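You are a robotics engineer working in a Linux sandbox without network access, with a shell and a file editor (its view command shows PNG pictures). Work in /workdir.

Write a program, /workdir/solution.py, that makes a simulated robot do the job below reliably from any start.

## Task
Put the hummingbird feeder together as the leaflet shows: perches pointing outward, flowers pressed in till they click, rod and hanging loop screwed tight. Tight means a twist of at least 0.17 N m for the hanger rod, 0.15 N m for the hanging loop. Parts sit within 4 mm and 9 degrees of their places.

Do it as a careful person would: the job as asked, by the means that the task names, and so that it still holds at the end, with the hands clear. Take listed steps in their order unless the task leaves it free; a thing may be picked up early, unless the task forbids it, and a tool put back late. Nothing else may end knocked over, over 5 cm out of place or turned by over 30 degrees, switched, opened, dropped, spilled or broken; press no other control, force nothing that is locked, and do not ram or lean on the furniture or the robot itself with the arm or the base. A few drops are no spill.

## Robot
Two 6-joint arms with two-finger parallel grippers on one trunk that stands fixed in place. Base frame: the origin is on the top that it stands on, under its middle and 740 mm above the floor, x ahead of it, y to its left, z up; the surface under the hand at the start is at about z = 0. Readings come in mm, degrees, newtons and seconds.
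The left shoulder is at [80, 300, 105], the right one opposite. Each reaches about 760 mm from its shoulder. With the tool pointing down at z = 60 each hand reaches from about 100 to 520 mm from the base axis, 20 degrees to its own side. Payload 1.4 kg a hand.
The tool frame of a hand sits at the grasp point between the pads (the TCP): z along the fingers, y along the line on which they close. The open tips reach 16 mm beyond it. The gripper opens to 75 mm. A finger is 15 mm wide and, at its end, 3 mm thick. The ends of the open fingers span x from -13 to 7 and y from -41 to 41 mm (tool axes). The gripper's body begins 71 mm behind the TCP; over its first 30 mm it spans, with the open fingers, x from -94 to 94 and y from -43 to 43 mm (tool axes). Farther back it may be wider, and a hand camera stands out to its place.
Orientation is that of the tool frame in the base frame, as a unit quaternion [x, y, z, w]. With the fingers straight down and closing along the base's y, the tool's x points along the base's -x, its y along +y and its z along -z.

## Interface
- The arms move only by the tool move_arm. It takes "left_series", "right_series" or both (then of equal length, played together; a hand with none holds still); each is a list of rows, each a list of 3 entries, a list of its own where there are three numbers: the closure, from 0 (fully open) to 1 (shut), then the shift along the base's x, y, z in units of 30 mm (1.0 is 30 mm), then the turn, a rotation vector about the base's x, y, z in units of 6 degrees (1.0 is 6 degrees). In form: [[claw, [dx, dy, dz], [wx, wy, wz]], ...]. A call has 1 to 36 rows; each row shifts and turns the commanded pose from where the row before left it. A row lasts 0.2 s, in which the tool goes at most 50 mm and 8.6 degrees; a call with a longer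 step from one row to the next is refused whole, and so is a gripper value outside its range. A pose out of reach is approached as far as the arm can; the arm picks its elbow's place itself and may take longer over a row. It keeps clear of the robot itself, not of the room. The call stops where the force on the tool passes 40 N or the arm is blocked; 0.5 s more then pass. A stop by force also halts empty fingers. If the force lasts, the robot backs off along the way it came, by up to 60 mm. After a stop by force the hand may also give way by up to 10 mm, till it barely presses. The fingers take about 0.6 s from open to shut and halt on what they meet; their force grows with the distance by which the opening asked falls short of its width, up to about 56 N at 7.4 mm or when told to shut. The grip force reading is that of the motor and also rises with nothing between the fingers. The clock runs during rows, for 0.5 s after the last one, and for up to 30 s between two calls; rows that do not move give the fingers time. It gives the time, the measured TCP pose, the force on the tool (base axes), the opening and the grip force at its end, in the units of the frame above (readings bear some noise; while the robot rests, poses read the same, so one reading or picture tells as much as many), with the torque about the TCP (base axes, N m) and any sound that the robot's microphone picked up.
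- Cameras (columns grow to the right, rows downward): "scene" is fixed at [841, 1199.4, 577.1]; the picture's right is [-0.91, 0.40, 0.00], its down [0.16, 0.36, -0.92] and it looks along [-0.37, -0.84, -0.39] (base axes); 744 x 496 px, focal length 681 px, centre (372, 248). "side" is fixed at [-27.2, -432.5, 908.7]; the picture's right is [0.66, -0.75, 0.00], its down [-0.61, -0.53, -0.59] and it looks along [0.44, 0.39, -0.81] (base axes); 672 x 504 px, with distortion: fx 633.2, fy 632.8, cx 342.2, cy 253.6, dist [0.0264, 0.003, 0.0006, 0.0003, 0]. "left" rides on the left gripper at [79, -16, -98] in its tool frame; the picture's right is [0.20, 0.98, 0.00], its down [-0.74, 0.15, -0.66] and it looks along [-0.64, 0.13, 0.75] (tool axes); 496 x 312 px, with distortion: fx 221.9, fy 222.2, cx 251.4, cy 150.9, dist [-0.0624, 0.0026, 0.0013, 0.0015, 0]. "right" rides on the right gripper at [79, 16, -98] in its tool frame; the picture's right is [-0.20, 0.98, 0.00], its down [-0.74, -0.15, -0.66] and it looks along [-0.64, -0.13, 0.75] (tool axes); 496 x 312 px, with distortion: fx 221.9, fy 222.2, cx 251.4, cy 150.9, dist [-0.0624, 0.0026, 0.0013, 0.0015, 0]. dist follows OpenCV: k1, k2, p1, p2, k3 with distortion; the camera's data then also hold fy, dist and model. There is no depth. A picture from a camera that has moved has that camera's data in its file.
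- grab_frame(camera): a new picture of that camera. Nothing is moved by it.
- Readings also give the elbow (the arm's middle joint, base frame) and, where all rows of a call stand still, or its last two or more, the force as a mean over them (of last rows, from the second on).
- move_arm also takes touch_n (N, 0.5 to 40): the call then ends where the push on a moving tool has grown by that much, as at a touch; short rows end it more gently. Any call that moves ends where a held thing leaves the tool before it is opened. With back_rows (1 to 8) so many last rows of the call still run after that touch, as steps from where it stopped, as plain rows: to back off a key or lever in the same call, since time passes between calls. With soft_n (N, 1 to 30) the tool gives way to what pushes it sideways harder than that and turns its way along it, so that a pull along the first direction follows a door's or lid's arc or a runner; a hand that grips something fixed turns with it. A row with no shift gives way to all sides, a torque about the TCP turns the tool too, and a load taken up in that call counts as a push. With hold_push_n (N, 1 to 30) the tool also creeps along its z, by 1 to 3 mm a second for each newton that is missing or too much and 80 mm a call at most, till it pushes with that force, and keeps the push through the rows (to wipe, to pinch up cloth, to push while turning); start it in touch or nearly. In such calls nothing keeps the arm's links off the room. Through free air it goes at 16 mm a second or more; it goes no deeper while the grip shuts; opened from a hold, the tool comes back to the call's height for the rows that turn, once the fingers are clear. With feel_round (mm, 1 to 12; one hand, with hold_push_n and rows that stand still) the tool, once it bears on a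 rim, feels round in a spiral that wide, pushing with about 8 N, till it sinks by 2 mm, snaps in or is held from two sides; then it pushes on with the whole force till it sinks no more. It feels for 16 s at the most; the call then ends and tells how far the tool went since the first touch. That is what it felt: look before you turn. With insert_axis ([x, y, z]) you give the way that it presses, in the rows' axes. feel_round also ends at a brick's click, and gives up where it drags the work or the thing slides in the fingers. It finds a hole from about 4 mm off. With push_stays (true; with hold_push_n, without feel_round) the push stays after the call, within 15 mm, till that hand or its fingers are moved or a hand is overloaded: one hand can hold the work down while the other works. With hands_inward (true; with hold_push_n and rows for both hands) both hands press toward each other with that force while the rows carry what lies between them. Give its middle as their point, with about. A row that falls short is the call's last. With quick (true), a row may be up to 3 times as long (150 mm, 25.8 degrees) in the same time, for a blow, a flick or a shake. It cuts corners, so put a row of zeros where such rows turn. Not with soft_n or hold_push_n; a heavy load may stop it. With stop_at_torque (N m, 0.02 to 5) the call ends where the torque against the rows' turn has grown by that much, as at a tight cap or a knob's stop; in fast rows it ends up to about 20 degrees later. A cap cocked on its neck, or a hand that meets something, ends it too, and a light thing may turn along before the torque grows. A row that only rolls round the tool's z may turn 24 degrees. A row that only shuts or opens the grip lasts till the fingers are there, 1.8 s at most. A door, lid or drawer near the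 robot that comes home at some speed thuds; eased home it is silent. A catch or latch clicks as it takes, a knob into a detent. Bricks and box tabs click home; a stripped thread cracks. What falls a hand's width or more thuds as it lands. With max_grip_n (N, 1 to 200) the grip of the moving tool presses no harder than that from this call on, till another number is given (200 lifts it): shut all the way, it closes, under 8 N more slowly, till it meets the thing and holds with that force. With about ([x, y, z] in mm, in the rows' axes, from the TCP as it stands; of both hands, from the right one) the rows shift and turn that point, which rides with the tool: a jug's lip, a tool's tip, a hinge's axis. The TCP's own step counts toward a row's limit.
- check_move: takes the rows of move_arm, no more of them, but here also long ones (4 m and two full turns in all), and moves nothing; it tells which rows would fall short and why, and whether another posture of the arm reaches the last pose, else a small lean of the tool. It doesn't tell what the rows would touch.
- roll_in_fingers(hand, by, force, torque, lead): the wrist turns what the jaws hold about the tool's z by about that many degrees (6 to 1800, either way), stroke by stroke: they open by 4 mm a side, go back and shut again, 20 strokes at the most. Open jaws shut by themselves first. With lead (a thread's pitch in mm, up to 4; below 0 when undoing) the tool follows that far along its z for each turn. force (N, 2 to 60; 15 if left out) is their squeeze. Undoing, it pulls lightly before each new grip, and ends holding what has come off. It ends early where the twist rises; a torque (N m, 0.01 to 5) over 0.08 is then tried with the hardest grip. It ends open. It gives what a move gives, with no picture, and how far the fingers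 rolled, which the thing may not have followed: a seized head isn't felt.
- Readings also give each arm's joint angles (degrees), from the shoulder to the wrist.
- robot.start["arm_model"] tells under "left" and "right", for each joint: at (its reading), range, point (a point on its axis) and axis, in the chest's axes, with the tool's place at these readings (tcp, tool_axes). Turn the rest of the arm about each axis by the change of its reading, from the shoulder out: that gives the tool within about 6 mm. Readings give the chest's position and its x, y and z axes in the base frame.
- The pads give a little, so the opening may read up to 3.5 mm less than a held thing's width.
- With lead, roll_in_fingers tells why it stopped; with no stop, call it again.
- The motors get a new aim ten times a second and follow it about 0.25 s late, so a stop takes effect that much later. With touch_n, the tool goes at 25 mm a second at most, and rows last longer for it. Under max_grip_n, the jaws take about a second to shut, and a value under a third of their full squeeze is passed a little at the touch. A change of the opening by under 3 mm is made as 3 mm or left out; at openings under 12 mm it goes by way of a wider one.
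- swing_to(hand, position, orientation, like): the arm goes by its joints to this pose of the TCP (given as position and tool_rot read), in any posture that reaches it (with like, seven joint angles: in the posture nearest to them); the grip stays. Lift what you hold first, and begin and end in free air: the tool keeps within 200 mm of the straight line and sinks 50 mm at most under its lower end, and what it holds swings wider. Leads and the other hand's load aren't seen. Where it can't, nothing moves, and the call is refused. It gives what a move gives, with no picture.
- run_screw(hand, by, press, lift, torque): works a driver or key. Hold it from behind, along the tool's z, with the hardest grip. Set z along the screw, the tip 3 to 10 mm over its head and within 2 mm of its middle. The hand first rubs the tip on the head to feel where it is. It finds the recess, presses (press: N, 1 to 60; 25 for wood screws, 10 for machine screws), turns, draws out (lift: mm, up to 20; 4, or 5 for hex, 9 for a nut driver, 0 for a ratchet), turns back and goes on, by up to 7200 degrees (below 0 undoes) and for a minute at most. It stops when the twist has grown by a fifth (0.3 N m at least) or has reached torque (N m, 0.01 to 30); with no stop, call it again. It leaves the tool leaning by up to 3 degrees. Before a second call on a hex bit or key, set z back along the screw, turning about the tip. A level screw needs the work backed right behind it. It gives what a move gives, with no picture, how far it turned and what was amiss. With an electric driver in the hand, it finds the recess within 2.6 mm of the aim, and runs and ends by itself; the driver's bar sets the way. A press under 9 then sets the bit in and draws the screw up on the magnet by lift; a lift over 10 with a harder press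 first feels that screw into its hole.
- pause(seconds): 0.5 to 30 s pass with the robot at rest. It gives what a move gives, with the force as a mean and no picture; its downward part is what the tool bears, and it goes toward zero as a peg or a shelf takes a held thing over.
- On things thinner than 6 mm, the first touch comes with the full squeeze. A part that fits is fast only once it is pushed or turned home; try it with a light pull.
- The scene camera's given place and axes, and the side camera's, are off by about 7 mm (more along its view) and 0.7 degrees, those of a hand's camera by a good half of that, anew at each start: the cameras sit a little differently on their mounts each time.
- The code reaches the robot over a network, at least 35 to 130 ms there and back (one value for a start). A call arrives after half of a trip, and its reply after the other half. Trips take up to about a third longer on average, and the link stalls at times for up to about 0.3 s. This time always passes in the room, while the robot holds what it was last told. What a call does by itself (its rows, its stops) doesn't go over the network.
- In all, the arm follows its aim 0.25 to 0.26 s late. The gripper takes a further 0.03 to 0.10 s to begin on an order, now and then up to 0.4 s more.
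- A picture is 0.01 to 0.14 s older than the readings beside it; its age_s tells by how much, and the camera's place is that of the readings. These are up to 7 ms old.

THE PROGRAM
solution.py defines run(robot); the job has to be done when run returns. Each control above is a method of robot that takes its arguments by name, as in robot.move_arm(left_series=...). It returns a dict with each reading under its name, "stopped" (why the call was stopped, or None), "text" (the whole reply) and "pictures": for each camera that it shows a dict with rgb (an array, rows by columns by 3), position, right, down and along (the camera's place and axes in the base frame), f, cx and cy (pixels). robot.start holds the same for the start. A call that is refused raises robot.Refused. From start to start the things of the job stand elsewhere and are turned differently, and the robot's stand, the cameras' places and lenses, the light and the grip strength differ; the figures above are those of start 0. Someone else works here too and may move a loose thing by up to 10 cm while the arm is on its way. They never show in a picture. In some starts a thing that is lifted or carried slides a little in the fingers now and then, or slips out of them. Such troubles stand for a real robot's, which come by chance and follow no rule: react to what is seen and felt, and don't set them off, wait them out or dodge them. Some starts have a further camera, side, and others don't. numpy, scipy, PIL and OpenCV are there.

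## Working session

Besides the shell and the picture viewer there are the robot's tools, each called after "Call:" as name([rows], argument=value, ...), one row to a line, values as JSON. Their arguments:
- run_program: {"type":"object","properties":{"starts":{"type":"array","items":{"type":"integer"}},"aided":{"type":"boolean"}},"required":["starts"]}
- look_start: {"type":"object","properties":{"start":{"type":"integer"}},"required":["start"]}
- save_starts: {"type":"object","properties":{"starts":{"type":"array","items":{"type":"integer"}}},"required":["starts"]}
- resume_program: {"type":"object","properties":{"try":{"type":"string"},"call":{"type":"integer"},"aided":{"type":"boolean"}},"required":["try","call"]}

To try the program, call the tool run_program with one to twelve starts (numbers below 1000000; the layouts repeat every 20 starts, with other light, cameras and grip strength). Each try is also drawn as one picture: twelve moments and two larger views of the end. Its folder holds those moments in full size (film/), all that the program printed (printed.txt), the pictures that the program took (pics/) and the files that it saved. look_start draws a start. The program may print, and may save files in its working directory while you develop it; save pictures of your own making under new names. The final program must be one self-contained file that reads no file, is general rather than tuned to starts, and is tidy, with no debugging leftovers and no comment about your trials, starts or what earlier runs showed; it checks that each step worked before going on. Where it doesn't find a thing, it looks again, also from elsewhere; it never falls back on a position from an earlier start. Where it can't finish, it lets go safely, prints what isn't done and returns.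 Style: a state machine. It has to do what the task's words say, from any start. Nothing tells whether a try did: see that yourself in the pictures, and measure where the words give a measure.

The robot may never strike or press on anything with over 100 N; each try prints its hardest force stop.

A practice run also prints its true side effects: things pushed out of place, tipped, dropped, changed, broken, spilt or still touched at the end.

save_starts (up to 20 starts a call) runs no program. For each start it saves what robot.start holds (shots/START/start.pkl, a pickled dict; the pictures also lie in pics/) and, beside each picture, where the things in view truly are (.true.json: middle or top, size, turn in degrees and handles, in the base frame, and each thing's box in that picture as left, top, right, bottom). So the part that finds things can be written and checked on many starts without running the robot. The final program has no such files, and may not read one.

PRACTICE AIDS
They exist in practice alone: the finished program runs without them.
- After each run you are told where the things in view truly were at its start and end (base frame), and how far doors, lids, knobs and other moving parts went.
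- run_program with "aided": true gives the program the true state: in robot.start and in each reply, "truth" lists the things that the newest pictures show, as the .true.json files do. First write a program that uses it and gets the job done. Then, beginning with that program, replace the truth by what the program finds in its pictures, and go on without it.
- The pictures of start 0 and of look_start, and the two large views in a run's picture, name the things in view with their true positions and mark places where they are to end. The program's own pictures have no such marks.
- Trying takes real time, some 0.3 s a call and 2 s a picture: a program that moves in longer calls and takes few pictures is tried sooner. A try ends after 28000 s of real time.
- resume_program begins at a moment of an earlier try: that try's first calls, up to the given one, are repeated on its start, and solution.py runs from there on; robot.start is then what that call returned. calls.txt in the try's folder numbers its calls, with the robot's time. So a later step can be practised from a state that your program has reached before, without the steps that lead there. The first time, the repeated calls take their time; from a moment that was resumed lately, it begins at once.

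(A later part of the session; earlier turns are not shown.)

```bash
cd /workdir && cat src/p30_body.py src/p40_arm.py
```

```text
# ---------------------------------------------------------------- the arms' geometry
SIDES = {"left": 1, "right": -1}
LOWEST = np.array([-148, -88, 2, -88, -88, -118]) * DEG
HIGHEST = np.array([148, 118, 175, 88, 88, 118]) * DEG
WRIST_TO_TCP = np.array([44.0, 0.0, 166.2])
FOREARM, FOREARM_BEND = np.hypot(60, 245), np.arctan2(60, 245)
WIDEST = 75.0

# A finger in slices along the tool's z: z, back edge, front edge, inner face, outer face.
FINGER_SLICES = np.array([[-55, -82, 6.8, 4.0, 23.0], [-48, -64, 6.7, 3.2, 21.8], [-33, -46.2, 6.7, 2.0, 15.7],
                          [-18, -33.5, 6.9, 1.2, 8.7], [-3, -18.8, 6.4, 0.0, 5.6], [8, -9.7, 6.4, 0.0, 3.9],
                          [13, -4.9, 6.6, 0.0, 2.5], [14, -2.2, 4.5, 0.0, 2.0]])


def spins(axis, angles):
    """A stack of rotations about one axis of the frame."""
    i, j = (axis + 1) % 3, (axis + 2) % 3
    T = np.tile(np.eye(4), (len(angles), 1, 1))
    T[:, i, i] = T[:, j, j] = np.cos(angles)
    T[:, j, i] = np.sin(angles)
    T[:, i, j] = -T[:, j, i]
    return T


def link_frames(side, Q):
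    """Frames of the upper arm, forearm, wrist, wrist's end and tool for rows of joint angles."""
    a, b, c, d, e, f = np.atleast_2d(Q).T
    upper = shift(60, 300 * side) @ spins(2, a) @ shift(20, 0, 105) @ spins(1, b)
    fore = upper @ shift(z=264) @ spins(1, c)
    wrist = fore @ shift(-60, 0, 245) @ spins(1, d)
    end = wrist @ shift(z=74) @ spins(0, -e)
    return upper, fore, wrist, end, end @ spins(2, f) @ shift(*WRIST_TO_TCP)


def forward(side, q):
    return link_frames(side, q)[-1][0]


def inverse(side, T):
    """Joint angles for a tool pose or a stack of them; NaN where the arm is too short."""
    R = T[..., :3, :3]
    W = T[..., :3, 3] - R @ WRIST_TO_TCP - (60, 300 * side, 0)
    a = np.arctan2(W[..., 1], W[..., 0])
    ahead = np.cos(a)[..., None] * R[..., 0, :] + np.sin(a)[..., None] * R[..., 1, :]
    across = np.cos(a)[..., None] * R[..., 1, :] - np.sin(a)[..., None] * R[..., 0, :]
    pitch = np.arctan2(ahead[..., 2], R[..., 2, 2]) % (2 * np.pi)
    r = np.hypot(W[..., 0], W[..., 1]) - 20 - 74 * np.sin(pitch)
    z = W[..., 2] - 105 - 74 * np.cos(pitch)
    cosine = (r * r + z * z - 264 ** 2 - FOREARM ** 2) / (2 * 264 * FOREARM)
    bend = np.arccos(np.where(np.abs(cosine) < 1, cosine, np.nan))
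    b = np.arctan2(r, z) - np.arctan2(FOREARM * np.sin(bend), 264 + FOREARM * np.cos(bend))
    c = bend + FOREARM_BEND
    return np.stack([a, b, c, pitch - b - c, np.arcsin(np.clip(across[..., 2], -1, 1)),
                     np.arctan2(across[..., 0], across[..., 1])], -1)


def room_in_joints(Q):
    """Degrees left to the nearest joint limit or to the stretched elbow."""
    room = np.minimum(np.minimum(Q - LOWEST, HIGHEST - Q).min(-1), Q[..., 2] - FOREARM_BEND - 15 * DEG) / DEG
    return np.where(np.isnan(room), -99.0, room)


def jacobian(side, q):
    """Shift (mm) and turn of the tool for a radian of each joint."""
    T = link_frames(side, q + 1e-5 * np.vstack([np.zeros(6), np.eye(6)]))[-1]
    turn = T[1:, :3, :3] @ T[0, :3, :3].T
    return np.c_[T[1:, :3, 3] - T[0, :3, 3], turn[:, 2, 1], turn[:, 0, 2], turn[:, 1, 0]].T / 1e-5


def weight_torques(side, q):
    """About what the arm's own weight does to each joint, in N m."""
    _, fore, wrist, _, tool = link_frames(side, q + 1e-4 * np.vstack([np.zeros(6), np.eye(6)]))
    height = 0.9 * (tool @ (-35, 0, -100, 1))[:, 2] + 1.2 * wrist[:, 2, 3] + 1.5 * fore[:, 2, 3]
    return (height[0] - height[1:]) * 98.1


def finger_mesh(width, material=FINGER):
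    return union([loft([rect(back, front, *sorted((s * (width / 2 + inner), s * (width / 2 + outer))), z)
                        for z, back, front, inner, outer in FINGER_SLICES], material) for s in (1, -1)])


def jaw_base_mesh(width):
    return box(-90, 7.5, -width / 2 - 25, width / 2 + 25, -62, -46, FINGER) + box(-90, 10, -50, 50, -85, -58, FINGER)


def string_of_balls(start, end, radius, count):
    return np.c_[np.linspace(start, end, count), np.full(count, float(radius))]


def finger_balls():
    """Balls (x, y, z, radius) that fill the finger on the +y side of shut jaws."""
    balls = []
    for z in (13.5, 10, 6, 1.5, -4, -10, -17, -25, -34, -44, -54):
        back, front, inner, outer = (np.interp(z, FINGER_SLICES[:, 0], FINGER_SLICES[:, k]) for k in range(1, 5))
        r, y = (outer - inner) / 2, (outer + inner) / 2
        balls.append(string_of_balls((back + r, y, z), (front - r, y, z), r, int((front - back) / (2.5 + 1.3 * r)) + 1))
    return np.vstack(balls)


FINGER_BALLS = finger_balls()
LINK_BALLS = [string_of_balls((0, 0, 30), (0, 0, 264), 45, 5),
              np.vstack([string_of_balls((-60, 0, 30), (-60, 0, 190), 38, 4), [[-60, 0, 245, 45]]]),
              np.array([[-50, 0, 74, 42], [0, 0, 45, 36]], float),
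              np.array([[0, 0, 0, 38], [0, 0, 40, 36]], float)]


def hand_balls(side, width):
    """Balls that fill the fingers, the gripper's body and its camera, in the tool's frame."""
    finger = FINGER_BALLS + (0, width / 2, 0, 0)
    rail = [(x, y, -72, 14) for x in (-78, -55, -32, -5) for y in (-34, -12, 12, 34)]
    rest = [(-44, 0, -98, 36), (-75, 0, -95, 20), (5, -6 * side, -110, 8), (25, -9 * side, -110, 8),
            (45, -12 * side, -110, 8), (62, -14 * side, -110, 8), (88, -18 * side, -108, 21)]
    return np.vstack([finger, finger * (1, -1, 1, 1), rail, rest])


def carry(frames, balls):
    """Balls in each of a stack of frames."""
    centres = balls[:, :3] @ frames[:, :3, :3].transpose(0, 2, 1) + frames[:, None, :3, 3]
    return np.concatenate([centres, np.broadcast_to(balls[:, 3:], centres.shape[:2] + (1,))], -1)


def stated_mount(side):
    return stated_pose({"right": (0.202 * side, 0.979, 0), "down": (-0.739, 0.153 * side, -0.657),
                        "along": (-0.643, 0.132 * side, 0.754), "position": (78.7, -16.2 * side, -98.8)})


# ---------------------------------------------------------------- moving an arm
STIFFNESS = np.array([80, 80, 80, 10, 10, 10.0])                 # N m for a radian
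FRICTION = np.array([0.29, 0.32, 0.32, 0.52, 0.58, 0.48]) * DEG  # how far an unloaded joint trails its aim
DRAG = 0.115 / STIFFNESS                                         # and how much farther for a N m of load
GIVE = np.array([0.04, 0.04, 0.05, 0.33, 0.7, 0.4]) * DEG        # unread bending for a N m
PLAY = np.array([0.1, 0.05, 0.01, 0.01, 0.03, 0.05]) * DEG       # unread slack in the gears
RUN_UP = np.array([1.2, 1.2, 1.2, 1.8, 1.8, 1.8]) * DEG
FREE, NOD = np.zeros(6), np.eye(6)[1]


class Trouble(Exception):
    """A step did not work out; the state machine decides what to try next."""


class Lag:
    """How far each joint comes to rest behind its aim, learnt as the arm moves."""

    def __init__(self):
        self.weights = np.tile([1.0, 0.0, 0.0], (6, 1))
        self.doubt = np.tile(np.diag([0.15, 0.4, 0.12 * DEG]) ** 2, (6, 1, 1))

    @staticmethod
    def terms(load, direction):
        return np.stack([direction * (FRICTION + DRAG * np.abs(load)), DRAG * load, np.ones_like(load)], -1)

    def expect(self, load, direction):
        return (self.terms(load, direction) * self.weights).sum(-1)

    def learn(self, joints, load, direction, lag):
        misses = np.clip(lag - self.expect(load, direction), -0.5 * DEG, 0.5 * DEG)
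        for k in np.flatnonzero(joints):
            terms = self.terms(load, direction)[k]
            gain = self.doubt[k] @ terms / (terms @ self.doubt[k] @ terms + (0.18 * DEG) ** 2)
            self.weights[k] += gain * misses[k]
            self.doubt[k] += np.diag([0.01, 0.02, 0.015 * DEG]) ** 2 - np.outer(gain, terms @ self.doubt[k])


class Arm:
    """One arm. Poses are true ones: the readings are corrected by what calibration has found."""

    def __init__(self, robot, name):
        self.robot, self.name, self.side = robot, name, SIDES[name]
        self.base, self.offsets, self.mount = np.eye(4), np.zeros(6), stated_mount(self.side)
        self.lag, self.direction = Lag(), np.zeros(6)
        self.push = FREE               # force and torque that the tool is told to exert
        self.closure, self.squeeze = 0.0, 200
        self.load = self.hold = None   # the thing in the fingers, and its pose in the tool's frame
        self.heard, self.white = "", None   # sounds so far; the table's colour in this arm's camera
        self.foot = np.array([60.0, 300 * self.side])
        self.take(robot.start)
        self.aim = self.read.copy()

    def take(self, reply):
        self.reply, key = reply, self.name + "_"
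        self.read = inverse(self.side, pose(Rotation.from_quat(reply[key + "tool_rot"]).as_matrix(), reply[key + "position"]))
        self.felt = np.r_[reply.get(key + "mean force", reply[key + "wrist_force"]), reply[key + "ft_torque"]]
        self.width = reply[key + "grip_width"]
        self.heard += " " + str(reply.get("heard", ""))

    def torques(self, q, wrench):
        return jacobian(self.side, q).T @ (wrench * [1e-3, 1e-3, 1e-3, 1, 1, 1]) if wrench.any() else np.zeros(6)

    @property
    def bent(self):
        """The joint angles as read, with the bending and slack that the motors don't see."""
        load = weight_torques(self.side, self.read) - self.torques(self.read, self.push)
        return self.read + GIVE * load - PLAY * self.direction

    @property
    def q(self):
        return self.bent + self.offsets

    @property
    def pose(self):
        return self.tools(self.q)[0]

    def tools(self, Q):
        return self.base @ link_frames(self.side, Q)[-1]

    def reach(self, tools):
        return inverse(self.side, inv(self.base) @ tools)

    def body(self, Q, tool_balls):
        """Balls that fill the whole arm, for each of some postures."""
        return np.concatenate([carry(self.base @ F, balls) for F, balls in zip(link_frames(self.side, Q), LINK_BALLS + [tool_balls])], 1)

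    def balls(self, width=None):
        balls = hand_balls(self.side, self.width if width is None else width)
        return balls if self.load is None else np.vstack([balls, carry(self.hold[None], self.load.kind.balls)[0]])

    def resync(self):
        """Gives the arm an absolute aim where it stands, in free air."""
        T = forward(self.side, self.read)
        self.aim = self.read.copy()
        self.take(self.robot.swing_to(hand=self.name, position=T[:3, 3].tolist(),
                                      orientation=Rotation.from_matrix(T[:3, :3]).as_quat().tolist()))

    def rows(self, aims):
        rows, before = [], forward(self.side, self.aim)
        for T in link_frames(self.side, aims)[-1]:
            step, turn = (T[:3, 3] - before[:3, 3]) / 30, rotvec(T[:3, :3] @ before[:3, :3].T) / (6 * DEG)
            parts = int(max(norm(step) / 1.6, norm(turn) / 1.4)) + 1
            rows += [[self.closure, (step / parts).tolist(), (turn / parts).tolist()]] * parts
            before = T
        return rows

    def send(self, aims, still=2, **extra):
        """Plays joint aims, one a row; raises Trouble if the robot did not go through with them."""
        aims = np.clip(aims, LOWEST + 0.3 * DEG, HIGHEST - 0.3 * DEG)
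        rows = self.rows(aims) + [[self.closure, [0, 0, 0], [0, 0, 0]]] * still
        for first in range(0, len(rows), 36):
            reply = self.robot.move_arm(**{self.name + "_series": rows[first:first + 36]}, max_grip_n=self.squeeze, **extra)
            self.take(reply)
            short = [k for k in reply if "out of reach" in k]
            if reply["stopped"] or short:
                self.aim = self.read.copy()
                raise Trouble(f"the {self.name} arm was stopped: {reply['stopped'] or short[0]}")
        self.aim = aims[-1].copy()

    def follow(self, path, push=None, still=2, free=True, **extra):
        """Goes through true joint angles, each joint led by its lag, while what the tool exerts goes over to push."""
        push = self.push if push is None else push
        at, run, aims = self.q, np.zeros(6), []
        for q, share in zip(path, np.linspace(0, 1, len(path) + 1)[1:]):
            effort = self.torques(q, self.push + share * (push - self.push))
            load = weight_torques(self.side, q) - effort
            step = np.where(np.abs(q - at) > 0.06 * DEG, q - at, 0)
            run = np.where(step * run < 0, step, run + step)
            at, self.direction = at + step, np.where(run, np.sign(run), self.direction)
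            aims.append(q - self.offsets - GIVE * load + PLAY * self.direction + effort / STIFFNESS
                        + self.lag.expect(load, np.clip(run / (0.15 * DEG), -1, 1)))
        self.push = push
        self.send(np.array(aims), still, **extra)
        if free and still >= 2 and not push.any():
            self.lag.learn(np.abs(run) > 0.7 * DEG, load, self.direction, self.aim - self.read)

    def straight(self, A, B, step=8.0, turn=3.0):
        """Joint angles along the straight way between two poses."""
        count = int(max(np.array(gap(A, B)) / (step, turn))) + 1
        path = self.reach(np.array([blend(A, B, (k + 1) / count) for k in range(count)]))
        if room_in_joints(path).min() < -4:
            raise Trouble(f"the {self.name} arm cannot go straight there")
        return path

    def line(self, T, step=8.0, **how):
        self.follow(self.straight(self.pose, T, step), **how)

    def travel(self, corners):
        """Goes by the joints through corner postures, easing in and out of each leg."""
        path, at = [], self.q
        for q in corners:
            tools = self.tools(np.linspace(at, q, 9))
            length = np.sum([gap(A, B) for A, B in zip(tools, tools[1:])], 0)
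            count = int(max(length / (32, 6.2))) + 2
            t = np.arange(1, count + 1) / count
            path += list(at + (t - 0.5 * np.sin(2 * np.pi * t) / (2 * np.pi))[:, None] * (q - at))
            at = q
        self.follow(np.array(path))

    def lever(self, q, tip):
        """How a point of the tool moves for a radian of each joint."""
        points = self.tools(q + 1e-4 * np.vstack([np.zeros(6), np.eye(6)])) @ np.r_[tip, 1]
        return (points[1:, :3] - points[0, :3]).T / 1e-4

    def miss(self, tip, target):
        """By how much a nod of the shoulder would take the tool's tip past a target."""
        turn = (target - apply(self.pose, tip))[2] / self.lever(self.q, tip)[2, 1]
        miss = apply(self.tools(self.q + NOD * turn)[0], tip) - target
        return miss * (1, 1, 0)

    def hover(self, T, tip, height=3.5, tolerance=0.45):
        """Stops where a nod of the shoulder alone brings the tool's tip to where pose T has it.

        The joints stick on small corrections, so every attempt is a fresh run-up."""
        target, lead = apply(T, tip), np.zeros(3)
        J = self.lever(self.reach(T), tip)
        signs = np.array([1, 1, 1, -1, -np.sign(J[:, 0] @ J[:, 4]) or 1, 1])
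        run_up = signs * RUN_UP
        run_up[1] += max(J[2] @ run_up + 5, 0) / -J[2, 1]
        for attempt in range(9):
            q = self.reach(moved(T, lead)) + NOD * height / J[2, 1]
            self.follow(q - np.outer([1, 1, 0.6, 0.3, 0.1, 0], run_up))
            miss = self.miss(tip, target)
            if norm(miss) < tolerance + 0.06 * attempt:
                break
            lead -= miss / (attempt + 2)

    def nod(self, tip, height):
        """Lowers the tool's tip to a height by the shoulder alone."""
        turn = (height - apply(self.pose, tip)[2]) / self.lever(self.q, tip)[2, 1]
        self.follow(self.q + np.outer(np.linspace(0, turn, 5)[1:], NOD), free=False)

    def press(self, force, rows=3):
        """Pushes straight down where the tool stands."""
        self.follow(np.tile(self.q, (rows, 1)), np.r_[0, 0, -force, 0, 0, 0], free=False)

    def stir(self, radius, depth):
        """Aims deeper and leads the tool round in a small spiral, so that what it holds finds its hole."""
        T, share = self.pose, np.arange(1, 25) / 24
        offsets = radius * np.sin(np.pi * share)[:, None] ** 0.5 * np.c_[np.cos(6 * np.pi * share), np.sin(6 * np.pi * share), 0 * share]
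        self.follow(self.reach(np.array([moved(T, offset - depth * UP) for offset in offsets])), free=False)

    def grip(self, width, squeeze=200):
        self.closure, self.squeeze = float(np.clip(1 - width / WIDEST, 0, 1)), squeeze
        self.send(self.aim[None], 2)

    def picture(self):
        view = View(self.robot.grab_frame(camera=self.name)["pictures"][self.name])
        view.arm, view.bent, view.opening = self, self.bent, self.width
        return view
```

```bash
cd /workdir && cat src/p50_world.py src/p60_calib.py
```

```text
# ---------------------------------------------------------------- things and the room they take
def block(x0, x1, y0, y1, z0, z1, T=np.eye(4)):
    low, high = np.array([x0, y0, z0], float), np.array([x1, y1, z1], float)
    return inv(T @ shift(*(low + high) / 2)), (high - low) / 2, 0.0, np.inf


def drum(r, z0, z1, T=np.eye(4), wall=np.inf):
    return block(-r, r, -r, r, z0, z1, T)[:2] + (r, wall)


def distance_to(solids, points):
    """Signed distance from points to the nearest of some blocks and drums."""
    nearest = np.full(len(points), np.inf)
    for frame, half, rounding, wall in solids:
        x, y, z = (np.abs(apply(frame, points)) - half + (rounding, rounding, 0)).T
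        flat = np.hypot(np.maximum(x, 0), np.maximum(y, 0)) + np.minimum(np.maximum(x, y), 0) - rounding
        flat = np.maximum(flat, -flat - wall)
        nearest = np.minimum(nearest, np.hypot(np.maximum(flat, 0), np.maximum(z, 0)) + np.minimum(np.maximum(flat, z), 0))
    return nearest


class Kind:
    """A sort of thing: its mesh for the cameras and its solids for keeping clear of it."""

    def __init__(self, name, mesh, solids, repeat=0, rests=(), handy=1):
        self.name, self.mesh, self.solids, self.material = name, mesh, solids, mesh.material[0]
        self.repeat = repeat   # degrees about its axis after which it looks the same; 0 if it is round
        self.rests = [unit(up) for up in rests]   # what points up in the ways it lies by itself; the handiest first
        self.handy = handy     # from how many of those it can be mounted
        self.centre = (mesh.V.min(0) + mesh.V.max(0)) / 2
        self.size = np.linalg.norm(mesh.V - self.centre, axis=1).max()
        ends = mesh.V[mesh.edges()[0]]
        points = np.vstack([ends[:, 0] + t * (ends[:, 1] - ends[:, 0]) for t in (0, 0.25, 0.5, 0.75)])
        points = points[np.unique(np.round(points / (self.size / 3.5)), axis=0, return_index=True)[1]]
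        self.balls = np.c_[points, np.full(len(points), 2.0)]

    def ups(self, rests):
        """Some rests with their look-alikes."""
        return np.array([rz(turn * DEG) @ up for up in rests for turn in range(0, 360 if up[2] < 0.999 else 1, self.repeat or 60)])


QUARTERS = [pose(rz(k * np.pi / 2)) for k in range(4)]
BASIN = Kind("basin", make_basin(), [drum(71.1, 0, RIM_Z, wall=8), drum(64, 0, 7.8), block(-7, 7, -7, 7, 0, 51.6), drum(3, 0, 67.3)]
             + [block(64, 94.7, -9, 9, 8, SOCKET_Z, T) for T in QUARTERS], 90, [UP])
COVER = Kind("cover", make_cover(), [drum(74.5, 0, 5.7), drum(16.8, 0, 19.4)], 90, [UP, -UP])
FLOWER = Kind("flower", make_flower(), [drum(4, 0, 12), drum(15.5, 11.9, 20.5)], 72, [UP, -UP, (0.67, 0, 0.74)])
PERCH = Kind("perch", make_perch(), [block(-4, 4, -4, 4, 0, 17), block(-6.6, 6.6, -6.6, 6.6, 17.3, 30.5), block(0, 32, -2.9, 2.9, 23, 28.8),
                                     block(29.1, 34.9, -21, 21, 23, 28.8)], 360, [(-0.61, 0, 0.79), (0.36, 0.93, 0), (0.36, -0.93, 0), (0.09, 0, -1)])
MOAT = Kind("moat", make_moat(), [drum(24.7, 0, 19.6)], 0, [UP, -UP])
ROD = Kind("rod", make_rod(), [drum(12.1, 0, 17), drum(3.8, 0, 72), drum(8.9, 71.6, 74.7), drum(2.8, 0, 106.2)], 0, [UP, (1, 0, -0.05)])
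LOOP = Kind("loop", make_loop(), [drum(9.9, 0, 17), drum(16.2, -2.6, 2.6, pose(rx(np.pi / 2), (0, 0, 32.4)), 5.1)], 180, [UP, (0.1, 0.97, -0.2)], 2)
TRAY = Kind("tray", box(-58, 58, -115, 115, 0, 22, WOOD), [block(-58, 58, -115, 115, 0, 22)])
BOARD = Kind("board", box(-25, 25, -85, 85, 0, 12, WOOD), [block(-25, 25, -85, 85, 0, 12)] + [drum(2.5, 0, 21, shift(y=y)) for y in (-60, 60)])
LEAFLET = Kind("leaflet", loft([rect(0, 5, -210, 210, 0), rect(186, 191, -210, 210, 265)], PAPER),
               [block(-4, 150, -214, 214, 0, 335, pose(ry(35 * DEG)))])

# Room that the arms keep out of until the things that may stand in it have been found.
UNSEEN_PARTS = Kind("low parts", box(0, 900, -800, 800, 0, 45, NOTHING), [block(0, 900, -800, 800, 0, 45)])
UNSEEN_ROD = Kind("rod", box(260, 900, -800, 800, 0, 130, NOTHING), [block(260, 900, -800, 800, 0, 130)])
UNSEEN_LEAFLET = Kind("leaflet", box(485, 900, -800, 800, 0, 280, NOTHING), [block(0, 300, -800, 800, 0, 340, pose(ry(35 * DEG), (485, 0, 0)))])


class Thing:
    """Something on the table. Once it is mounted, place is its pose in the basin's frame."""

    def __init__(self, kind, T):
        self.kind, self.T, self.place, self.tight = kind, T, None, False

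    @property
    def centre(self):
        return apply(self.T, self.kind.centre)


STAND = [drum(62, 0, 70), drum(28, 0, 900)] + [solid for T in (shift(60, 300), shift(60, -300))
                                               for solid in (drum(62, 0, 150, T), block(-38, 38, -102, 102, 0, 22, T))]


class World:
    def __init__(self, arms):
        self.arms, self.things = arms, []

    def all(self, kind):
        return [thing for thing in self.things if thing.kind is kind]

    def add(self, kind, T, views):
        self.things.append(Thing(kind, T))
        for view in views:
            view.explain(kind.mesh.at(T))
        return self.things[-1]

    def meshes_near(self, spot, radius, but=()):
        """The things that may hide something near a spot, as one mesh."""
        meshes = [thing.kind.mesh.at(thing.T) for thing in self.things if thing not in but and thing.kind.material != NOTHING
                  and distance_to(thing.kind.solids, apply(inv(thing.T), [(*spot[:2], 10)]))[0] < radius]
        return union(meshes) if meshes else None

    def drop(self, kind):
        self.things = [thing for thing in self.things if thing.kind is not kind]

    def explain(self, views):
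        """Marks in some views what the things found so far account for."""
        for view, thing in itertools.product(views, self.things):
            if thing.kind.material != NOTHING:
                view.explain(thing.kind.mesh.at(thing.T))

    def room(self, points, but=()):
        """The distance from points to the nearest thing or part of the robot's stand."""
        flat = points.reshape(-1, 3)
        distances = [distance_to(thing.kind.solids, apply(inv(thing.T), flat)) for thing in self.things if thing not in but]
        return np.min(distances + [distance_to(STAND, flat)], 0).reshape(points.shape[:-1])

    def other(self, arm):
        return next(a for a in self.arms if a is not arm)

    def look(self, arm):
        """A view through an arm's camera."""
        view = arm.picture()
        view.mate, view.white = self.other(arm).bent, arm.white
        return self.frame(view)

    def frame(self, view):
        """Works out where a view was taken from and what of the robot is in its way."""
        arm, mate = view.arm, self.other(view.arm)
        view.T = arm.tools(view.bent + arm.offsets)[0] @ arm.mount
        view.blockers = (finger_mesh(view.opening) + jaw_base_mesh(view.opening)).at(inv(arm.mount))
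        own = arm.body(view.bent + arm.offsets, np.zeros((0, 4)))[0, :sum(map(len, LINK_BALLS[:2]))]
        view.hide(np.vstack([own, mate.body(view.mate + mate.offsets, hand_balls(mate.side, WIDEST))[0]]))
        return view

    def clearance(self, arm, Q, tool_balls, skip=(), other=True, far=45.0):
        """For each posture, the least distance from the arm to the table, the things and the rest of the robot."""
        balls = arm.body(Q, tool_balls)
        centres, radii = balls[..., :3], balls[..., 3] + 0.4 * np.clip(balls[..., 3] - 4, 0, 10)
        room = np.minimum(centres[..., 2] - radii, far)
        carried = [a.load for a in self.arms]
        for thing in self.things:
            if thing not in skip and thing not in carried:
                close = ((centres - thing.centre) ** 2).sum(-1) < (thing.kind.size + radii + far) ** 2
                room[close] = np.minimum(room[close], distance_to(thing.kind.solids, apply(inv(thing.T), centres[close])) - radii[close])
        upper, links = len(LINK_BALLS[0]), sum(map(len, LINK_BALLS[:2]))
        close = centres[..., 0] < 125 + radii + far
        close[:, :links] = False
        room[close] = np.minimum(room[close], distance_to(STAND, centres[close]) - radii[close])
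        big = links + np.flatnonzero(radii[0, links:] > 8)
        room = np.minimum(room.min(1), ball_gaps(balls[:, big], balls[:, :upper]))
        if other:
            mate = self.other(arm)
            theirs = mate.body(mate.q, mate.balls())
            room = np.minimum(room, ball_gaps(coarse(balls), coarse(theirs)) - 15)
        return room

    def way(self, arm, goal, tool_balls):
        """Corner postures of a way to a goal posture, as high and wide of things as is handy."""
        start = arm.q
        ends = self.clearance(arm, np.array([start, goal]), tool_balls)

        def strain(a, b, wish):
            """The cost of a leg; infinite if it comes too near anything."""
            Q = np.linspace(a, b, int(np.abs((b - a) * LEVERS).sum() / 16) + 2)
            away = np.abs((Q[:, None] - [start, goal]) * LEVERS).sum(-1)
            need = np.minimum((np.minimum(ends, wish) - 1.5 + 0.005 * (wish - 5) * away).min(1), wish)
            room = self.clearance(arm, Q, tool_balls)
            return np.inf if (room < need).any() else 16 * (1 + 5 * (1 - room / 45)).sum()

        def cost(corners, wish):
            total = 60 * len(corners)
            for a, b in zip([start] + corners, corners):
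                total += strain(a, b, wish) if total < np.inf else 0
            return total

        def lifted(q, share):
            return q + share * (RAISED - q) * (0, 1, 1, 0.5, 0, 0)

        def astray(q):
            return np.clip(lifted(q, random.uniform()) + random.normal(0, 0.3, 6) * random.uniform(), LOWEST + 0.1, HIGHEST - 0.1)

        plain = [[goal], [lifted((start + goal) / 2, 0.4), goal]] + [[lifted(start, s), lifted(goal, s), goal] for s in (0.2, 0.45, 1)]
        random = np.random.default_rng(0)
        for wish in (16, 10, 5):
            for batch in range(5):
                ways = [[astray(start), astray(goal), goal] for _ in range(10)] if batch else plain
                costs = [cost(corners, wish) for corners in ways]
                if min(costs) < np.inf:
                    return ways[int(np.argmin(costs))]
        raise Trouble(f"no free way for the {arm.name} arm")

    def go(self, arm, goal):
        """Takes an arm to a tool pose or a posture through free air."""
        arm.travel(self.way(arm, goal if goal.ndim == 1 else arm.reach(goal), arm.balls()))

    def park(self, arm):
        q = RAISED + (arm.side * 40 * DEG, 0, 0, 0, 0, 0)
        if np.abs(arm.q - q).max() > 8 * DEG:
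            self.go(arm, q)


RAISED = np.array([0, -22, 62, 75, 0, 0]) * DEG
LEVERS = np.array([450, 450, 400, 260, 180, 130.0])


def coarse(balls):
    """Fewer balls for the same body: the small ones are thinned out and swollen."""
    small = np.flatnonzero(balls[0, :, 3] <= 8)
    return np.concatenate([np.delete(balls, small, 1), balls[:, small[::5]] + (0, 0, 0, 5)], 1)


def ball_gaps(A, B):
    """The least gap between two sets of balls, for each of a stack of postures."""
    squares = (A[..., :3] ** 2).sum(-1)[..., None] + (B[..., :3] ** 2).sum(-1)[:, None] - 2 * A[..., :3] @ B[..., :3].transpose(0, 2, 1)
    return (np.sqrt(np.maximum(squares, 0)) - A[..., 3:] - B[:, None, :, 3]).min((1, 2))


# ---------------------------------------------------------------- calibration
def vantages(world, arm, point, near, far, count=500, room=25.0, steepest=55, seed=0):
    """Postures, drawn at random, from which the hand's camera sees a point between the open fingers."""
    random = np.random.default_rng(seed)
    lean, toward, roll = random.uniform(0, 1, (3, count)) * [[steepest * DEG], [2 * np.pi], [2 * np.pi]]
    tools = spins(2, toward) @ spins(1, lean) @ spins(2, roll) @ pose(DOWNWARD)
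    seen = np.c_[random.uniform(-0.12, 0.12, count), random.uniform(-0.38, -0.25, count), np.ones(count)]
    seen = apply(arm.mount, seen * random.uniform(near, far, (count, 1)))
    tools[:, :3, 3] = point - np.einsum("nij,nj->ni", tools[:, :3, :3], seen)
    eyes = (tools @ arm.mount)[:, :3, 3]
    Q = arm.reach(tools)
    Q = Q[(room_in_joints(Q) > 6) & (np.abs(Q[:, 4]) < 62 * DEG) & (unit(eyes - point)[:, 2] > 0.5)]
    return Q[world.clearance(arm, Q, arm.balls()) >= room] if len(Q) else Q


def finger_shadow(arm):
    """The pixels of a hand's camera that its own open gripper covers, with a margin."""
    view = View(arm.robot.start["pictures"][arm.name], stated_mount(arm.side))
    return view, cv2.dilate(view.silhouette(finger_mesh(WIDEST) + jaw_base_mesh(WIDEST)), np.ones((17, 17), np.uint8)) > 0


def lookouts(world, arm, spots, count, seed=0):
    """High postures from which the hand's camera gets several good looks at each of some spots."""
    random = np.random.default_rng(seed)
    Q = random.uniform(np.array([-75, -40, 25, 20, -70, -112]) * DEG, np.array([75, 60, 120, 82, 70, 112]) * DEG, (12000, 6))
    cameras = arm.tools(Q) @ arm.mount
    Q = Q[(cameras[:, 2, 2] < -0.72) & (np.abs(cameras[:, 2, 3] - 340) < 110) & (room_in_joints(Q) > 5)][:500]
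    Q = Q[world.clearance(arm, Q, arm.balls()) >= 35]
    view, shadow = finger_shadow(arm)
    quality = []
    for camera in arm.tools(Q) @ arm.mount:
        P = apply(inv(camera), spots)
        pixels, sight = view.pixels(P), spots - camera[:3, 3]
        seen = view.inside(pixels, 18) & (P[:, 2] > 0.6 * np.linalg.norm(P, axis=1))
        seen[seen] = ~shadow[tuple(pixels[seen, ::-1].astype(int).T)]
        quality.append(seen * np.minimum(330 / np.linalg.norm(P, axis=1), 1) ** 2 * np.clip(-2.5 * unit(sight)[:, 2] - 0.8, 0, 1))
    chosen, wanted = [], np.ones(len(spots))
    while len(chosen) < min(count, len(Q)):
        apart = np.min([np.linalg.norm(Q - q, axis=1) for q in chosen] + [np.ones(len(Q))], 0)
        best = int(np.argmax(quality @ wanted * apart))
        chosen.append(Q[best])
        wanted = wanted * (1 - 0.7 * quality[best])
    return tour(arm.q, chosen)


def tour(start, postures):
    """Postures in a handy order."""
    order, left = [start], list(postures)
    while left:
        order.append(left.pop(int(np.abs((np.array(left) - order[-1]) * LEVERS).sum(1).argmin())))
    return order[1:]


def varied(Q, start, count):
    """Some of the postures, far apart from each other, in a handy order."""
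    weights, chosen = np.array([1, 1, 1, 1.5, 1.5, 0.6]), [Q[np.linalg.norm(Q - Q.mean(0), axis=1).argmin()]]
    while len(chosen) < min(count, len(Q)):
        chosen.append(Q[np.linalg.norm((Q[:, None] - chosen) * weights, axis=2).min(1).argmax()])
    return tour(start, chosen)


def handy(arm, Q, point, count):
    """Some of the postures that see a point from different sides and are quickly reached one after the other."""
    sight, chosen, taken = unit((arm.tools(Q) @ arm.mount)[:, :3, 3] - point), [arm.q], np.zeros(len(Q))
    while len(chosen) <= min(count, len(Q)):
        best = int(np.argmin(np.abs((Q - chosen[-1]) * LEVERS).sum(1) + 600 * (1 - sight[:, 2]) + taken))
        chosen.append(Q[best])
        taken = taken + 2000 * np.exp(-(1 - sight @ sight[best]) / 0.08)
    return chosen[1:]


def whitener(info, shift_mm, turn_deg):
    """Scales a pose's misfit by its uncertainty, with a floor for what the models leave out."""
    return np.linalg.cholesky(np.linalg.inv(np.linalg.inv(info) + np.linalg.inv(spread(shift_mm, turn_deg)))).T


def fit_fingers(arm, views):
    """Where an arm's own open fingers lie in its pictures, in the frame of the stated camera mount."""
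    mount, mesh = stated_mount(arm.side), finger_mesh(WIDEST, BLACK)
    own = [copy.copy(view) for view in views if view.arm is arm and view.opening > WIDEST - 0.5][-6:]
    for view in own:
        view.T, view.blockers = mount, jaw_base_mesh(WIDEST).at(inv(mount))
    return fit(own, mesh, np.eye(4), spread(4, 0.35), reach=16, centre=mount[:3, 3])


class Sighting:
    """A level-standing thing as fitted in one view, in the frame of that view's camera."""

    def __init__(self, view, thing, found):
        self.arm, self.bent, self.thing = view.arm, view.bent, thing
        self.T = inv(view.T) @ found.T
        self.scale = whitener(found.info, 0.4, 0.12) @ np.kron(np.eye(2), view.T[:3, :3])


CALIBRATION_SPREAD = np.r_[4, 4, 4, np.array([0.3, 0.3, 0.3, 0.7, 0.5, 0.5, 2.5, 2.5, 2.5, 0.3, 0.6]) * DEG, 4, 4, 4]


def arm_model(side, x):
    """Base, joint offsets and camera mount for parameters in units of their usual spread."""
    mount_shift, mount_turn, offsets, lean, tcp_shift = np.split(x * CALIBRATION_SPREAD, [3, 6, 12, 14])
    R, q = rx(lean[0]) @ ry(lean[1] - 0.8 * DEG), np.array([0, 25, 76, 79, 0, 0]) * DEG
    base = pose(R, forward(side, q)[:3, 3] + tcp_shift - R @ forward(side, q + offsets)[:3, 3])
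    return base, offsets, shift(*mount_shift) @ stated_mount(side) @ pose(rotation(mount_turn))


def calibrate(arms, sightings, fingers):
    """Sets the arms' models and the things' poses so that all sightings agree. Returns each one's misfit."""
    things = list(dict.fromkeys(s.thing for s in sightings))
    size = len(CALIBRATION_SPREAD)
    order = [k for arm in arms for k, s in enumerate(sightings) if s.arm is arm]

    def placed(x):
        return {thing: pose(rz(turn * DEG + heading(thing.T[:3, 0])), (thing.T[0, 3] + dx, thing.T[1, 3] + dy, 0))
                for thing, (dx, dy, turn) in zip(things, x[size * len(arms):].reshape(-1, 3))}

    def misfits(x):
        poses, seen, own = placed(x), [], []
        for arm, values in zip(arms, np.split(x[:size * len(arms)], len(arms))):
            base, offsets, mount = arm_model(arm.side, values)
            mine = [s for s in sightings if s.arm is arm]
            cameras = base @ link_frames(arm.side, np.array([s.bent for s in mine]) + offsets)[-1] @ mount
            expected, found = np.linalg.inv(cameras) @ [poses[s.thing] for s in mine], np.array([s.T for s in mine])
            shifts = [((a - b) @ np.r_[s.thing.kind.centre, 1])[:3] for a, b, s in zip(expected, found, mine)]
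            turns = rotvec(expected[:, :3, :3] @ found[:, :3, :3].transpose(0, 2, 1))
            seen += [s.scale @ miss for s, miss in zip(mine, np.c_[shifts, turns])]
            stated = stated_mount(arm.side)
            own.append(whitener(fingers[arm].info, 0.4, 0.25) @ difference(stated @ inv(mount), fingers[arm].T, stated[:3, 3]))
        return np.array(seen + own)

    x = np.zeros(size * len(arms) + 3 * len(things))
    weights = np.r_[np.ones(size * len(arms)), np.full(3 * len(things), 0.02)]
    for tolerance in (30, 2.5):
        x = least_squares(lambda x: np.r_[misfits(x).ravel(), x * weights], x, loss="cauchy", f_scale=tolerance, ftol=1e-4, max_nfev=25).x
    result = np.linalg.norm(misfits(x), axis=1)[np.argsort(order)]
    for thing, T in placed(x).items():
        thing.T = T
    for arm, values in zip(arms, np.split(x[:size * len(arms)], len(arms))):
        arm.base, arm.offsets, arm.mount = arm_model(arm.side, values)
    return result
```

```bash
cd /workdir && cat src/p70_find.py src/p75_feeder.py
```

```text
# ---------------------------------------------------------------- finding things
SPACING = 4.0
TABLE = np.stack(np.meshgrid(np.arange(40, 720, SPACING), np.arange(-720, 720, SPACING), indexing="ij"), -1)


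def on_table(z, cells=TABLE):
    return np.concatenate([cells, np.full(cells.shape[:-1] + (1,), float(z))], -1)


def agreement(views, images, points):
    """What the views, on average, show at some points; low where hardly any of them sees the point."""
    total, weight = np.zeros(points.shape[:-1]), 0.15
    for view, image in zip(views, images):
        P = apply(inv(view.T), points.reshape(-1, 3))
        distance = np.linalg.norm(P, axis=1)
        pixels = view.pixels(P).reshape(points.shape[:-1] + (2,))
        seen = ((P[:, 2] > 0.55 * distance) * np.minimum(350 / distance, 1) ** 2).reshape(total.shape)
        seen = seen * view.inside(pixels) * sample(view.clear, pixels)
        total, weight = total + seen * sample(image, pixels), weight + seen
    return total / weight


def around(spot, radius):
    return np.linalg.norm(TABLE - spot[:2], axis=-1) < radius


def peaks(level, apart, least, most=12):
    """The cells of a map of the table that stand out, the highest first."""
    level, found = level.copy(), []
    while len(found) < most and level.max() > least:
        cell = np.unravel_index(level.argmax(), level.shape)
        found.append(cell)
        level[around(TABLE[cell], apart)] = 0
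    return found


def smooth(image, sigma):
    return cv2.GaussianBlur(image, (0, 0), sigma)


def credit(found):
    return found.score * min(found.seen / 250, 1)


def sight_basin(view, mesh, T, turns=(0,)):
    """The basin, with what is on it, as one view has it, when the view's own pose may be some degrees off."""
    if not view.inside(view.project(apply(T, BASIN.centre)), 25)[0]:
        return Fit(T)
    T = best_shift(view, mesh, T, 42)
    return max((fit([view], mesh, T @ pose(rz(turn * DEG)), spread(25, 8), reach=16, most=400) for turn in turns), key=credit)


def levelled(T):
    return pose(rz(heading(T[:3, 0])), (*T[:2, 3], 0))


def find_basin(views, mesh, facing=0.0):
    """The pose of the basin, turned by at most an eighth from a heading; None if it isn't seen."""
    colour = RED if RED in mesh.material else GREEN
    level = smooth(agreement(views, [view.chance(colour) for view in views], on_table(30)), 30 / SPACING)
    for cell in peaks(level, 120, 0.15, 4):
        T = pose(rz(facing), (*TABLE[cell], 0))
        found = max([Fit(T)] + [sight_basin(view, mesh, T, range(-45, 45, 15)) for view in best_views(views, apply(T, BASIN.centre), 3)], key=credit)
        if credit(found) > 0.6:
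            return levelled(found.T)
    return None


def edge_probes(start, end, inward):
    """Points (x, y, z, weight) along both sides of an edge; those on the thing count for it, the others against."""
    line = np.linspace(start, end, int(norm(np.subtract(end, start)) / 12) + 1)
    return np.vstack([np.c_[line + k * np.array(inward), np.full(len(line), np.sign(k))] for k in (-14, -6, 6, 14)])


def rim_probes(kind):
    x, y, z = kind.mesh.V.max(0)
    return np.vstack([edge_probes((s * x, -y, z), (s * x, y, z), (-s, 0, 0)) for s in (1, -1)]
                     + [edge_probes((-x, s * y, z), (x, s * y, z), (0, -s, 0)) for s in (1, -1)])


FURNISHINGS = [(TRAY, rim_probes(TRAY), range(-90, 90, 3)), (BOARD, rim_probes(BOARD), range(-90, 90, 3)),
               (LEAFLET, np.vstack([edge_probes((0, -210, 2), (0, 210, 2), (1, 0, 0))]
                                   + [edge_probes((0.7 * z - 12, s * 210, z), (0.7 * z + 12, s * 210, z), (0, -s, 0))
                                      for s in (1, -1) for z in (20, 45, 70)]), range(-45, 45, 2))]


def find_furnishing(views, kind, probes, turns):
    """Slides the probes of a large thing over the table; returns the best pose and how well it suits."""
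    images = [view.news(kind.material) for view in views]
    levels = {z: agreement(views, images, on_table(z)) for z in set(probes[:, 2])}
    best, half = (0.0, None), int(kind.size / SPACING) + 6
    for turn in turns:
        cells = np.round((probes[:, :3] @ rz(turn * DEG).T)[:, :2] / SPACING).astype(int) + half
        score = 0
        for z, level in levels.items():
            kernel, rows = np.zeros((2 * half + 1,) * 2), probes[:, 2] == z
            np.add.at(kernel, tuple(cells[rows].T), probes[rows, 3])
            score = score + cv2.filter2D(level, -1, kernel * 2 / len(probes), borderType=cv2.BORDER_CONSTANT)
        if score.max() > best[0]:
            best = score.max(), pose(rz(turn * DEG), (*TABLE[np.unravel_index(score.argmax(), score.shape)], 0))
    return best


def spread_directions(count):
    k = np.arange(count)
    return (spins(2, k * 2.39996) @ spins(1, np.arccos(1 - 2 * k / k[-1])))[:, :3, 2]


def attitudes(kind):
    """Groups of ways in which a part may be turned: any way at all, and then round each of its rests."""
    turns, tilts = spins(2, np.arange(0, 360, 18) * DEG), np.array([pose(align(UP, axis)) for axis in spread_directions(150)])
    return [(tilts[:, None] @ turns[:kind.repeat // 18 if kind.repeat > 90 else 1]).reshape(-1, 4, 4)] + [
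        turns[:20 if abs(up[2]) < 0.9999 or kind.repeat > 90 else 1] @ pose(align(up, UP)) for up in kind.rests]


def surface_points(mesh, count):
    """Points spread evenly over a mesh, a little way under its surface."""
    random = np.random.default_rng(0)
    corners = mesh.V[mesh.F]
    area = np.linalg.norm(np.cross(corners[:, 1] - corners[:, 0], corners[:, 2] - corners[:, 0]), axis=1)
    faces = random.choice(len(area), 20 * count, p=area / area.sum())
    points = (random.dirichlet(np.ones(3), len(faces))[:, :, None] * corners[faces]).sum(1) - mesh.N[faces]
    chosen, away = [], np.full(len(points), np.inf)
    while len(chosen) < count:
        chosen.append(points[away.argmax()])
        away = np.minimum(away, np.linalg.norm(points - chosen[-1], axis=1))
    return np.array(chosen)


def best_views(views, point, count):
    """Some good views of a point, from different directions."""
    worth, sight = np.array([view.worth(point) for view in views]), unit([view.T[:3, 3] - point for view in views])
    chosen = []
    while len(chosen) < count and worth.max() > 0.1:
        k = int(worth.argmax())
        chosen.append(views[k])
        worth *= 1 - 0.5 * np.exp(-(1 - sight @ sight[k]) / 0.05)
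        worth[k] = 0
    return chosen


def coverage(views, gains, mesh):
    """The area (square mm) of its own colour that a mesh covers, less that of other colours, as the views have it."""
    middle = mesh.V.mean(0)
    return np.mean([cv2.sumElems(gain * view.silhouette(mesh))[0] * (apply(inv(view.T), middle)[2] / view.focal[0]) ** 2
                    for view, gain in zip(views, gains)])


def likely_poses(views, kind, spot):
    """For each group of attitudes, poses near a spot in which a part lies within what the views show of its colour."""
    voxel, slack = kind.size / 12, 7
    side, height = np.arange(-13 - slack, 14 + slack) * voxel, np.arange(26 + int(40 / voxel) + 1) * voxel
    grid = np.stack(np.meshgrid(spot[0] + side, spot[1] + side, height, indexing="ij"), -1)
    volume = agreement(views, [smooth(view.news(kind.material), 0.8) for view in views], grid.reshape(len(side), -1, 3))
    volume, strides = volume.astype(np.float32).ravel(), np.array([len(side) * len(height), len(height), 1])
    groups = attitudes(kind)
    poses = np.vstack(groups)
    poses[:, :2, 3] = -(poses[:, :2, :3] @ kind.centre)
    poses[:, 2, 3] = -(poses[:, 2, :3] @ kind.mesh.V.T).min(1)
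    points = surface_points(kind.mesh, 40) @ poses[:, :3, :3].transpose(0, 2, 1) + poses[:, None, :3, 3]
    cells = np.round(points / voxel + (13 + slack, 13 + slack, 0)).astype(int) @ strides
    steps = np.array(list(itertools.product(range(-slack, slack + 1), range(-slack, slack + 1), {round(z / voxel) for z in (0, 6, 12, 22, 40)})))
    scores = np.array([volume[cells + step @ strides].mean(1) - 0.04 * (step[2] > 0) for step in steps])
    poses[:, :3, 3] += steps[scores.argmax(0)] * voxel + (*spot[:2], 0)
    ends = np.cumsum([len(group) for group in groups])
    return [group[np.argsort(-score)[:100]] for group, score in zip(np.split(poses, ends[:-1]), np.split(scores.max(0), ends[:-1]))]


def distinct(kind, poses, count):
    """The first few of some poses that differ clearly in how the part lies."""
    chosen = []
    for T in poses:
        if all((gap(T, other)[1] if kind.repeat > 90 else angle_between(T[:3, 2], other[:3, 2]) / DEG) > 28 for other in chosen):
            chosen.append(T)
        if len(chosen) == count:
            break
    return chosen


def locate(views, kind, spot, others):
    """Fits a part near a spot on the table, however it lies."""
    views = best_views(views, np.r_[spot[:2], 12], 6)
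    if len(views) < 2:
        return Fit(None)
    groups, views = likely_poses(views, kind, spot), views[:4]
    gains = [(view.chance(kind.material) - 0.4) / 0.6 * view.clear * (1 - view.known) for view in views]
    poses = [T for group in groups for T in distinct(kind, sorted(group, key=lambda T: -coverage(views, gains, kind.mesh.at(T))),
                                                      4 if group is groups[0] else 2)]
    fits = [fit(views, kind.mesh, T, spread(6, 12), others, reach=4, most=160) for T in poses]
    most = max([coverage(views, gains, kind.mesh.at(found.T)) for found in fits] + [1])

    def merit(found):
        mesh = kind.mesh.at(found.T)
        sunk, afloat = max(-mesh.V[:, 2].min() - 2, 0), max(mesh.V[:, 2].min() - 2, 0)
        rest = 0.1 * sunk + min(0.05 * afloat, 0.3 if others is None else 0.1) + 0.1 * (kind.repeat <= 90 and found.T[2, 2] < -0.5)
        return found.score + 2 * found.detail + coverage(views, gains, mesh) / most - rest

    found = max(fits, key=merit)
    turns = range(0, kind.repeat, 18) if 0 < kind.repeat <= 90 else [0]
    found = max([found] + [fit(views, kind.mesh, found.T @ pose(rz(turn * DEG)), spread(4, 10), others, reach=4, most=160) for turn in turns], key=merit)
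    return found if coverage(views, gains, kind.mesh.at(found.T)) > 0 else Fit(None)


def colour_map(views, kind):
    """How much the views agree, at each cell of the table, on a small thing of a part's colour that is not yet accounted for."""
    images = [smooth(view.news(kind.material), 1.0) for view in views]
    level = np.max([agreement(views, images, on_table(z)) for z in (5, 16, 28, 44)], 0) ** 2
    level = smooth(level, (20 if kind is COVER else 5) / SPACING) - smooth(level, 1.5 * kind.size / SPACING)
    return level * (distance_to(STAND, on_table(5).reshape(-1, 3)) > 2).reshape(level.shape)


def find_parts(world, views, kind, count, within=True):
    """Adds up to so many parts of a kind from the cells within the search; returns the spots that need a closer look."""
    level, doubtful = colour_map(views, kind) * within, []
    while count and len(doubtful) < 4 and level.max() > 0.03:
        spot = TABLE[np.unravel_index(level.argmax(), level.shape)]
        found = locate(views, kind, spot, world.meshes_near(spot, kind.size + 20))
        within = within & ~around(spot, 0.7 * kind.size)
        if found.score > 0.66:
            world.add(kind, found.T, views)
            count -= 1
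            level = colour_map(views, kind) if count else level
        else:
            doubtful.append((found.score + level.max(), spot))
        level = level * within
    return [spot for _, spot in sorted(doubtful, key=lambda pair: -pair[0])]


def refit(views, thing, T, others, reach=14):
    """Fits a part that should lie about at pose T, nearly as high and as tilted."""
    T = best_shift(views[0], thing.kind.mesh, T, reach, others) if reach else T
    return fit(views, thing.kind.mesh, T, spread((8, 8, 2), (4, 4, 8)), others, prior=thing.T)


def fit_held(view, arm, others=None):
    """Fits the thing in an arm's fingers; it may have swung round the line on which they close."""
    mesh, tool = arm.load.kind.mesh, arm.pose
    tolerance = spread((2.5, 1, 2.5), (3, 8, 3), tool[:3, :3])
    found = fit([view], mesh, tool @ arm.hold, tolerance, others, centre=apply(inv(arm.hold), (0, 0, 9)))
    if found.score < 0.7:
        guesses = [turned(tool @ arm.hold, rotation(tool[:3, 1] * swing * DEG), apply(tool, (0, 0, 9))) for swing in (0, -15, 15, -35, 35)]
        found = max([found] + [fit([view], mesh, best_shift(view, mesh, T, 16, others), tolerance / 3, others, prior=T) for T in guesses], key=lambda f: f.score)
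    return found


# ---------------------------------------------------------------- the feeder as the leaflet shows it
class Thread:
    """How a screwed part is turned: how high and deep the pads hold it, how wide it is there, and how far it goes down."""

    def __init__(self, height, depth, width, opening, squeeze, travel):
        self.height, self.depth, self.width, self.opening = height, depth, width, opening
        self.squeeze, self.travel = squeeze, travel


class Step:
    """A kind of part, its seats on what carries it, and the turn (degrees) after which it fits there again.

    It meets its socket touch mm above the seat, and could bump into something for lead mm above that."""

    def __init__(self, kind, carrier, seats, turn, touch, lead=0.0, thread=None):
        self.kind, self.carrier, self.seats, self.touch, self.lead, self.thread = kind, carrier, seats, touch, lead, thread
        self.turns = spins(2, np.arange(0, 360, turn) * DEG)
        self.rise = touch + lead + 18


STEPS = [Step(PERCH, BASIN, [T @ shift(SOCKET_R, 0, 9) for T in QUARTERS], 360, 16.9),
         Step(COVER, BASIN, [shift(z=RIM_Z)], 90, 17.5, 15.7),
         Step(FLOWER, COVER, [T @ shift(PORT_R, 0, -6.2) for T in QUARTERS], 15, 11.9),
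         Step(ROD, BASIN, [shift(z=59.7)], 15, 7.6, thread=Thread(63.5, 9, 24.2, 40, 40, 6.0)),
         Step(MOAT, BASIN, [shift(z=128.3)], 15, 31.5),
         Step(LOOP, BASIN, [shift(z=152.6)], 15, 7.2, thread=Thread(196, 3, 5.1, 46, 10, 3.2))]


class Feeder:
    """The basin and the parts that are on it so far."""

    def __init__(self, world, basin):
        self.world, self.basin = world, basin
        basin.place = np.eye(4)

    @property
    def T(self):
        return self.basin.T

    def parts(self, kind=None):
        return [thing for thing in self.world.things if thing.place is not None and kind in (None, thing.kind)]

    def loose(self, kind):
        return [thing for thing in self.world.all(kind) if thing.place is None]

    def mesh(self, but=()):
        return union([thing.kind.mesh.at(thing.place) for thing in self.parts() if thing not in but])

    def move_to(self, T):
        for thing in self.parts():
            thing.T = T @ thing.place

    def attach(self, thing, place):
        thing.place, thing.T = place, self.T @ place

    def free_seats(self, step):
        """The seats of a step that are still empty, in the frame of what carries them."""
        carrier = self.parts(step.carrier)[0]
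        return [seat for seat in step.seats if all(gap(carrier.place @ seat, thing.place)[0] > 20 for thing in self.parts(step.kind))]

    def seats(self, step):
        """All poses in which a part may go on in a step, in the frame of what carries it."""
        return np.vstack([seat @ step.turns for seat in self.free_seats(step)])

    def goals(self, step):
        return self.parts(step.carrier)[0].T @ self.seats(step)

    def steps_left(self):
        return [step for step in STEPS if sum(thing.tight or not step.thread for thing in self.parts(step.kind)) < len(step.seats)]

    def sight(self, views, others=None, doubt=4.0):
        """Corrects the feeder's pose by some views; tells whether they bear it out."""
        mesh, prior = self.mesh(), levelled(self.T)
        info = spread((doubt, doubt, 1), (0.5, 0.5, doubt / 2))
        found = fit(views, mesh, self.T, info, others, prior=prior, centre=BASIN.centre, most=400)
        if found.score < 0.6 and found.seen > 60:
            again = fit(views, mesh, best_shift(views[0], mesh, self.T, 24, others), info / 9, others, 16, prior, BASIN.centre, 400)
            found = again if again.score > found.score + 0.1 else found
        if found.score > 0.45:
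            self.move_to(found.T)
        return found.score > 0.45 or found.seen < 60

    def sight_cover(self, views, others):
        """The cover has a little play on its post, which shifts the flowers' holes."""
        cover = self.parts(COVER)[0]
        riders = [cover] + self.parts(FLOWER)
        mesh = union([thing.kind.mesh.at(inv(cover.T) @ thing.T) for thing in riders])
        found = fit(views, mesh, cover.T, spread((0.5, 0.5, 0.1), (0.05, 0.05, 2)), self.mesh(riders).at(self.T) + others, 4, most=500)
        turn = pose(rz(heading((inv(cover.T) @ found.T)[:3, 0])))
        for thing in riders:
            self.attach(thing, turn @ thing.place)
```

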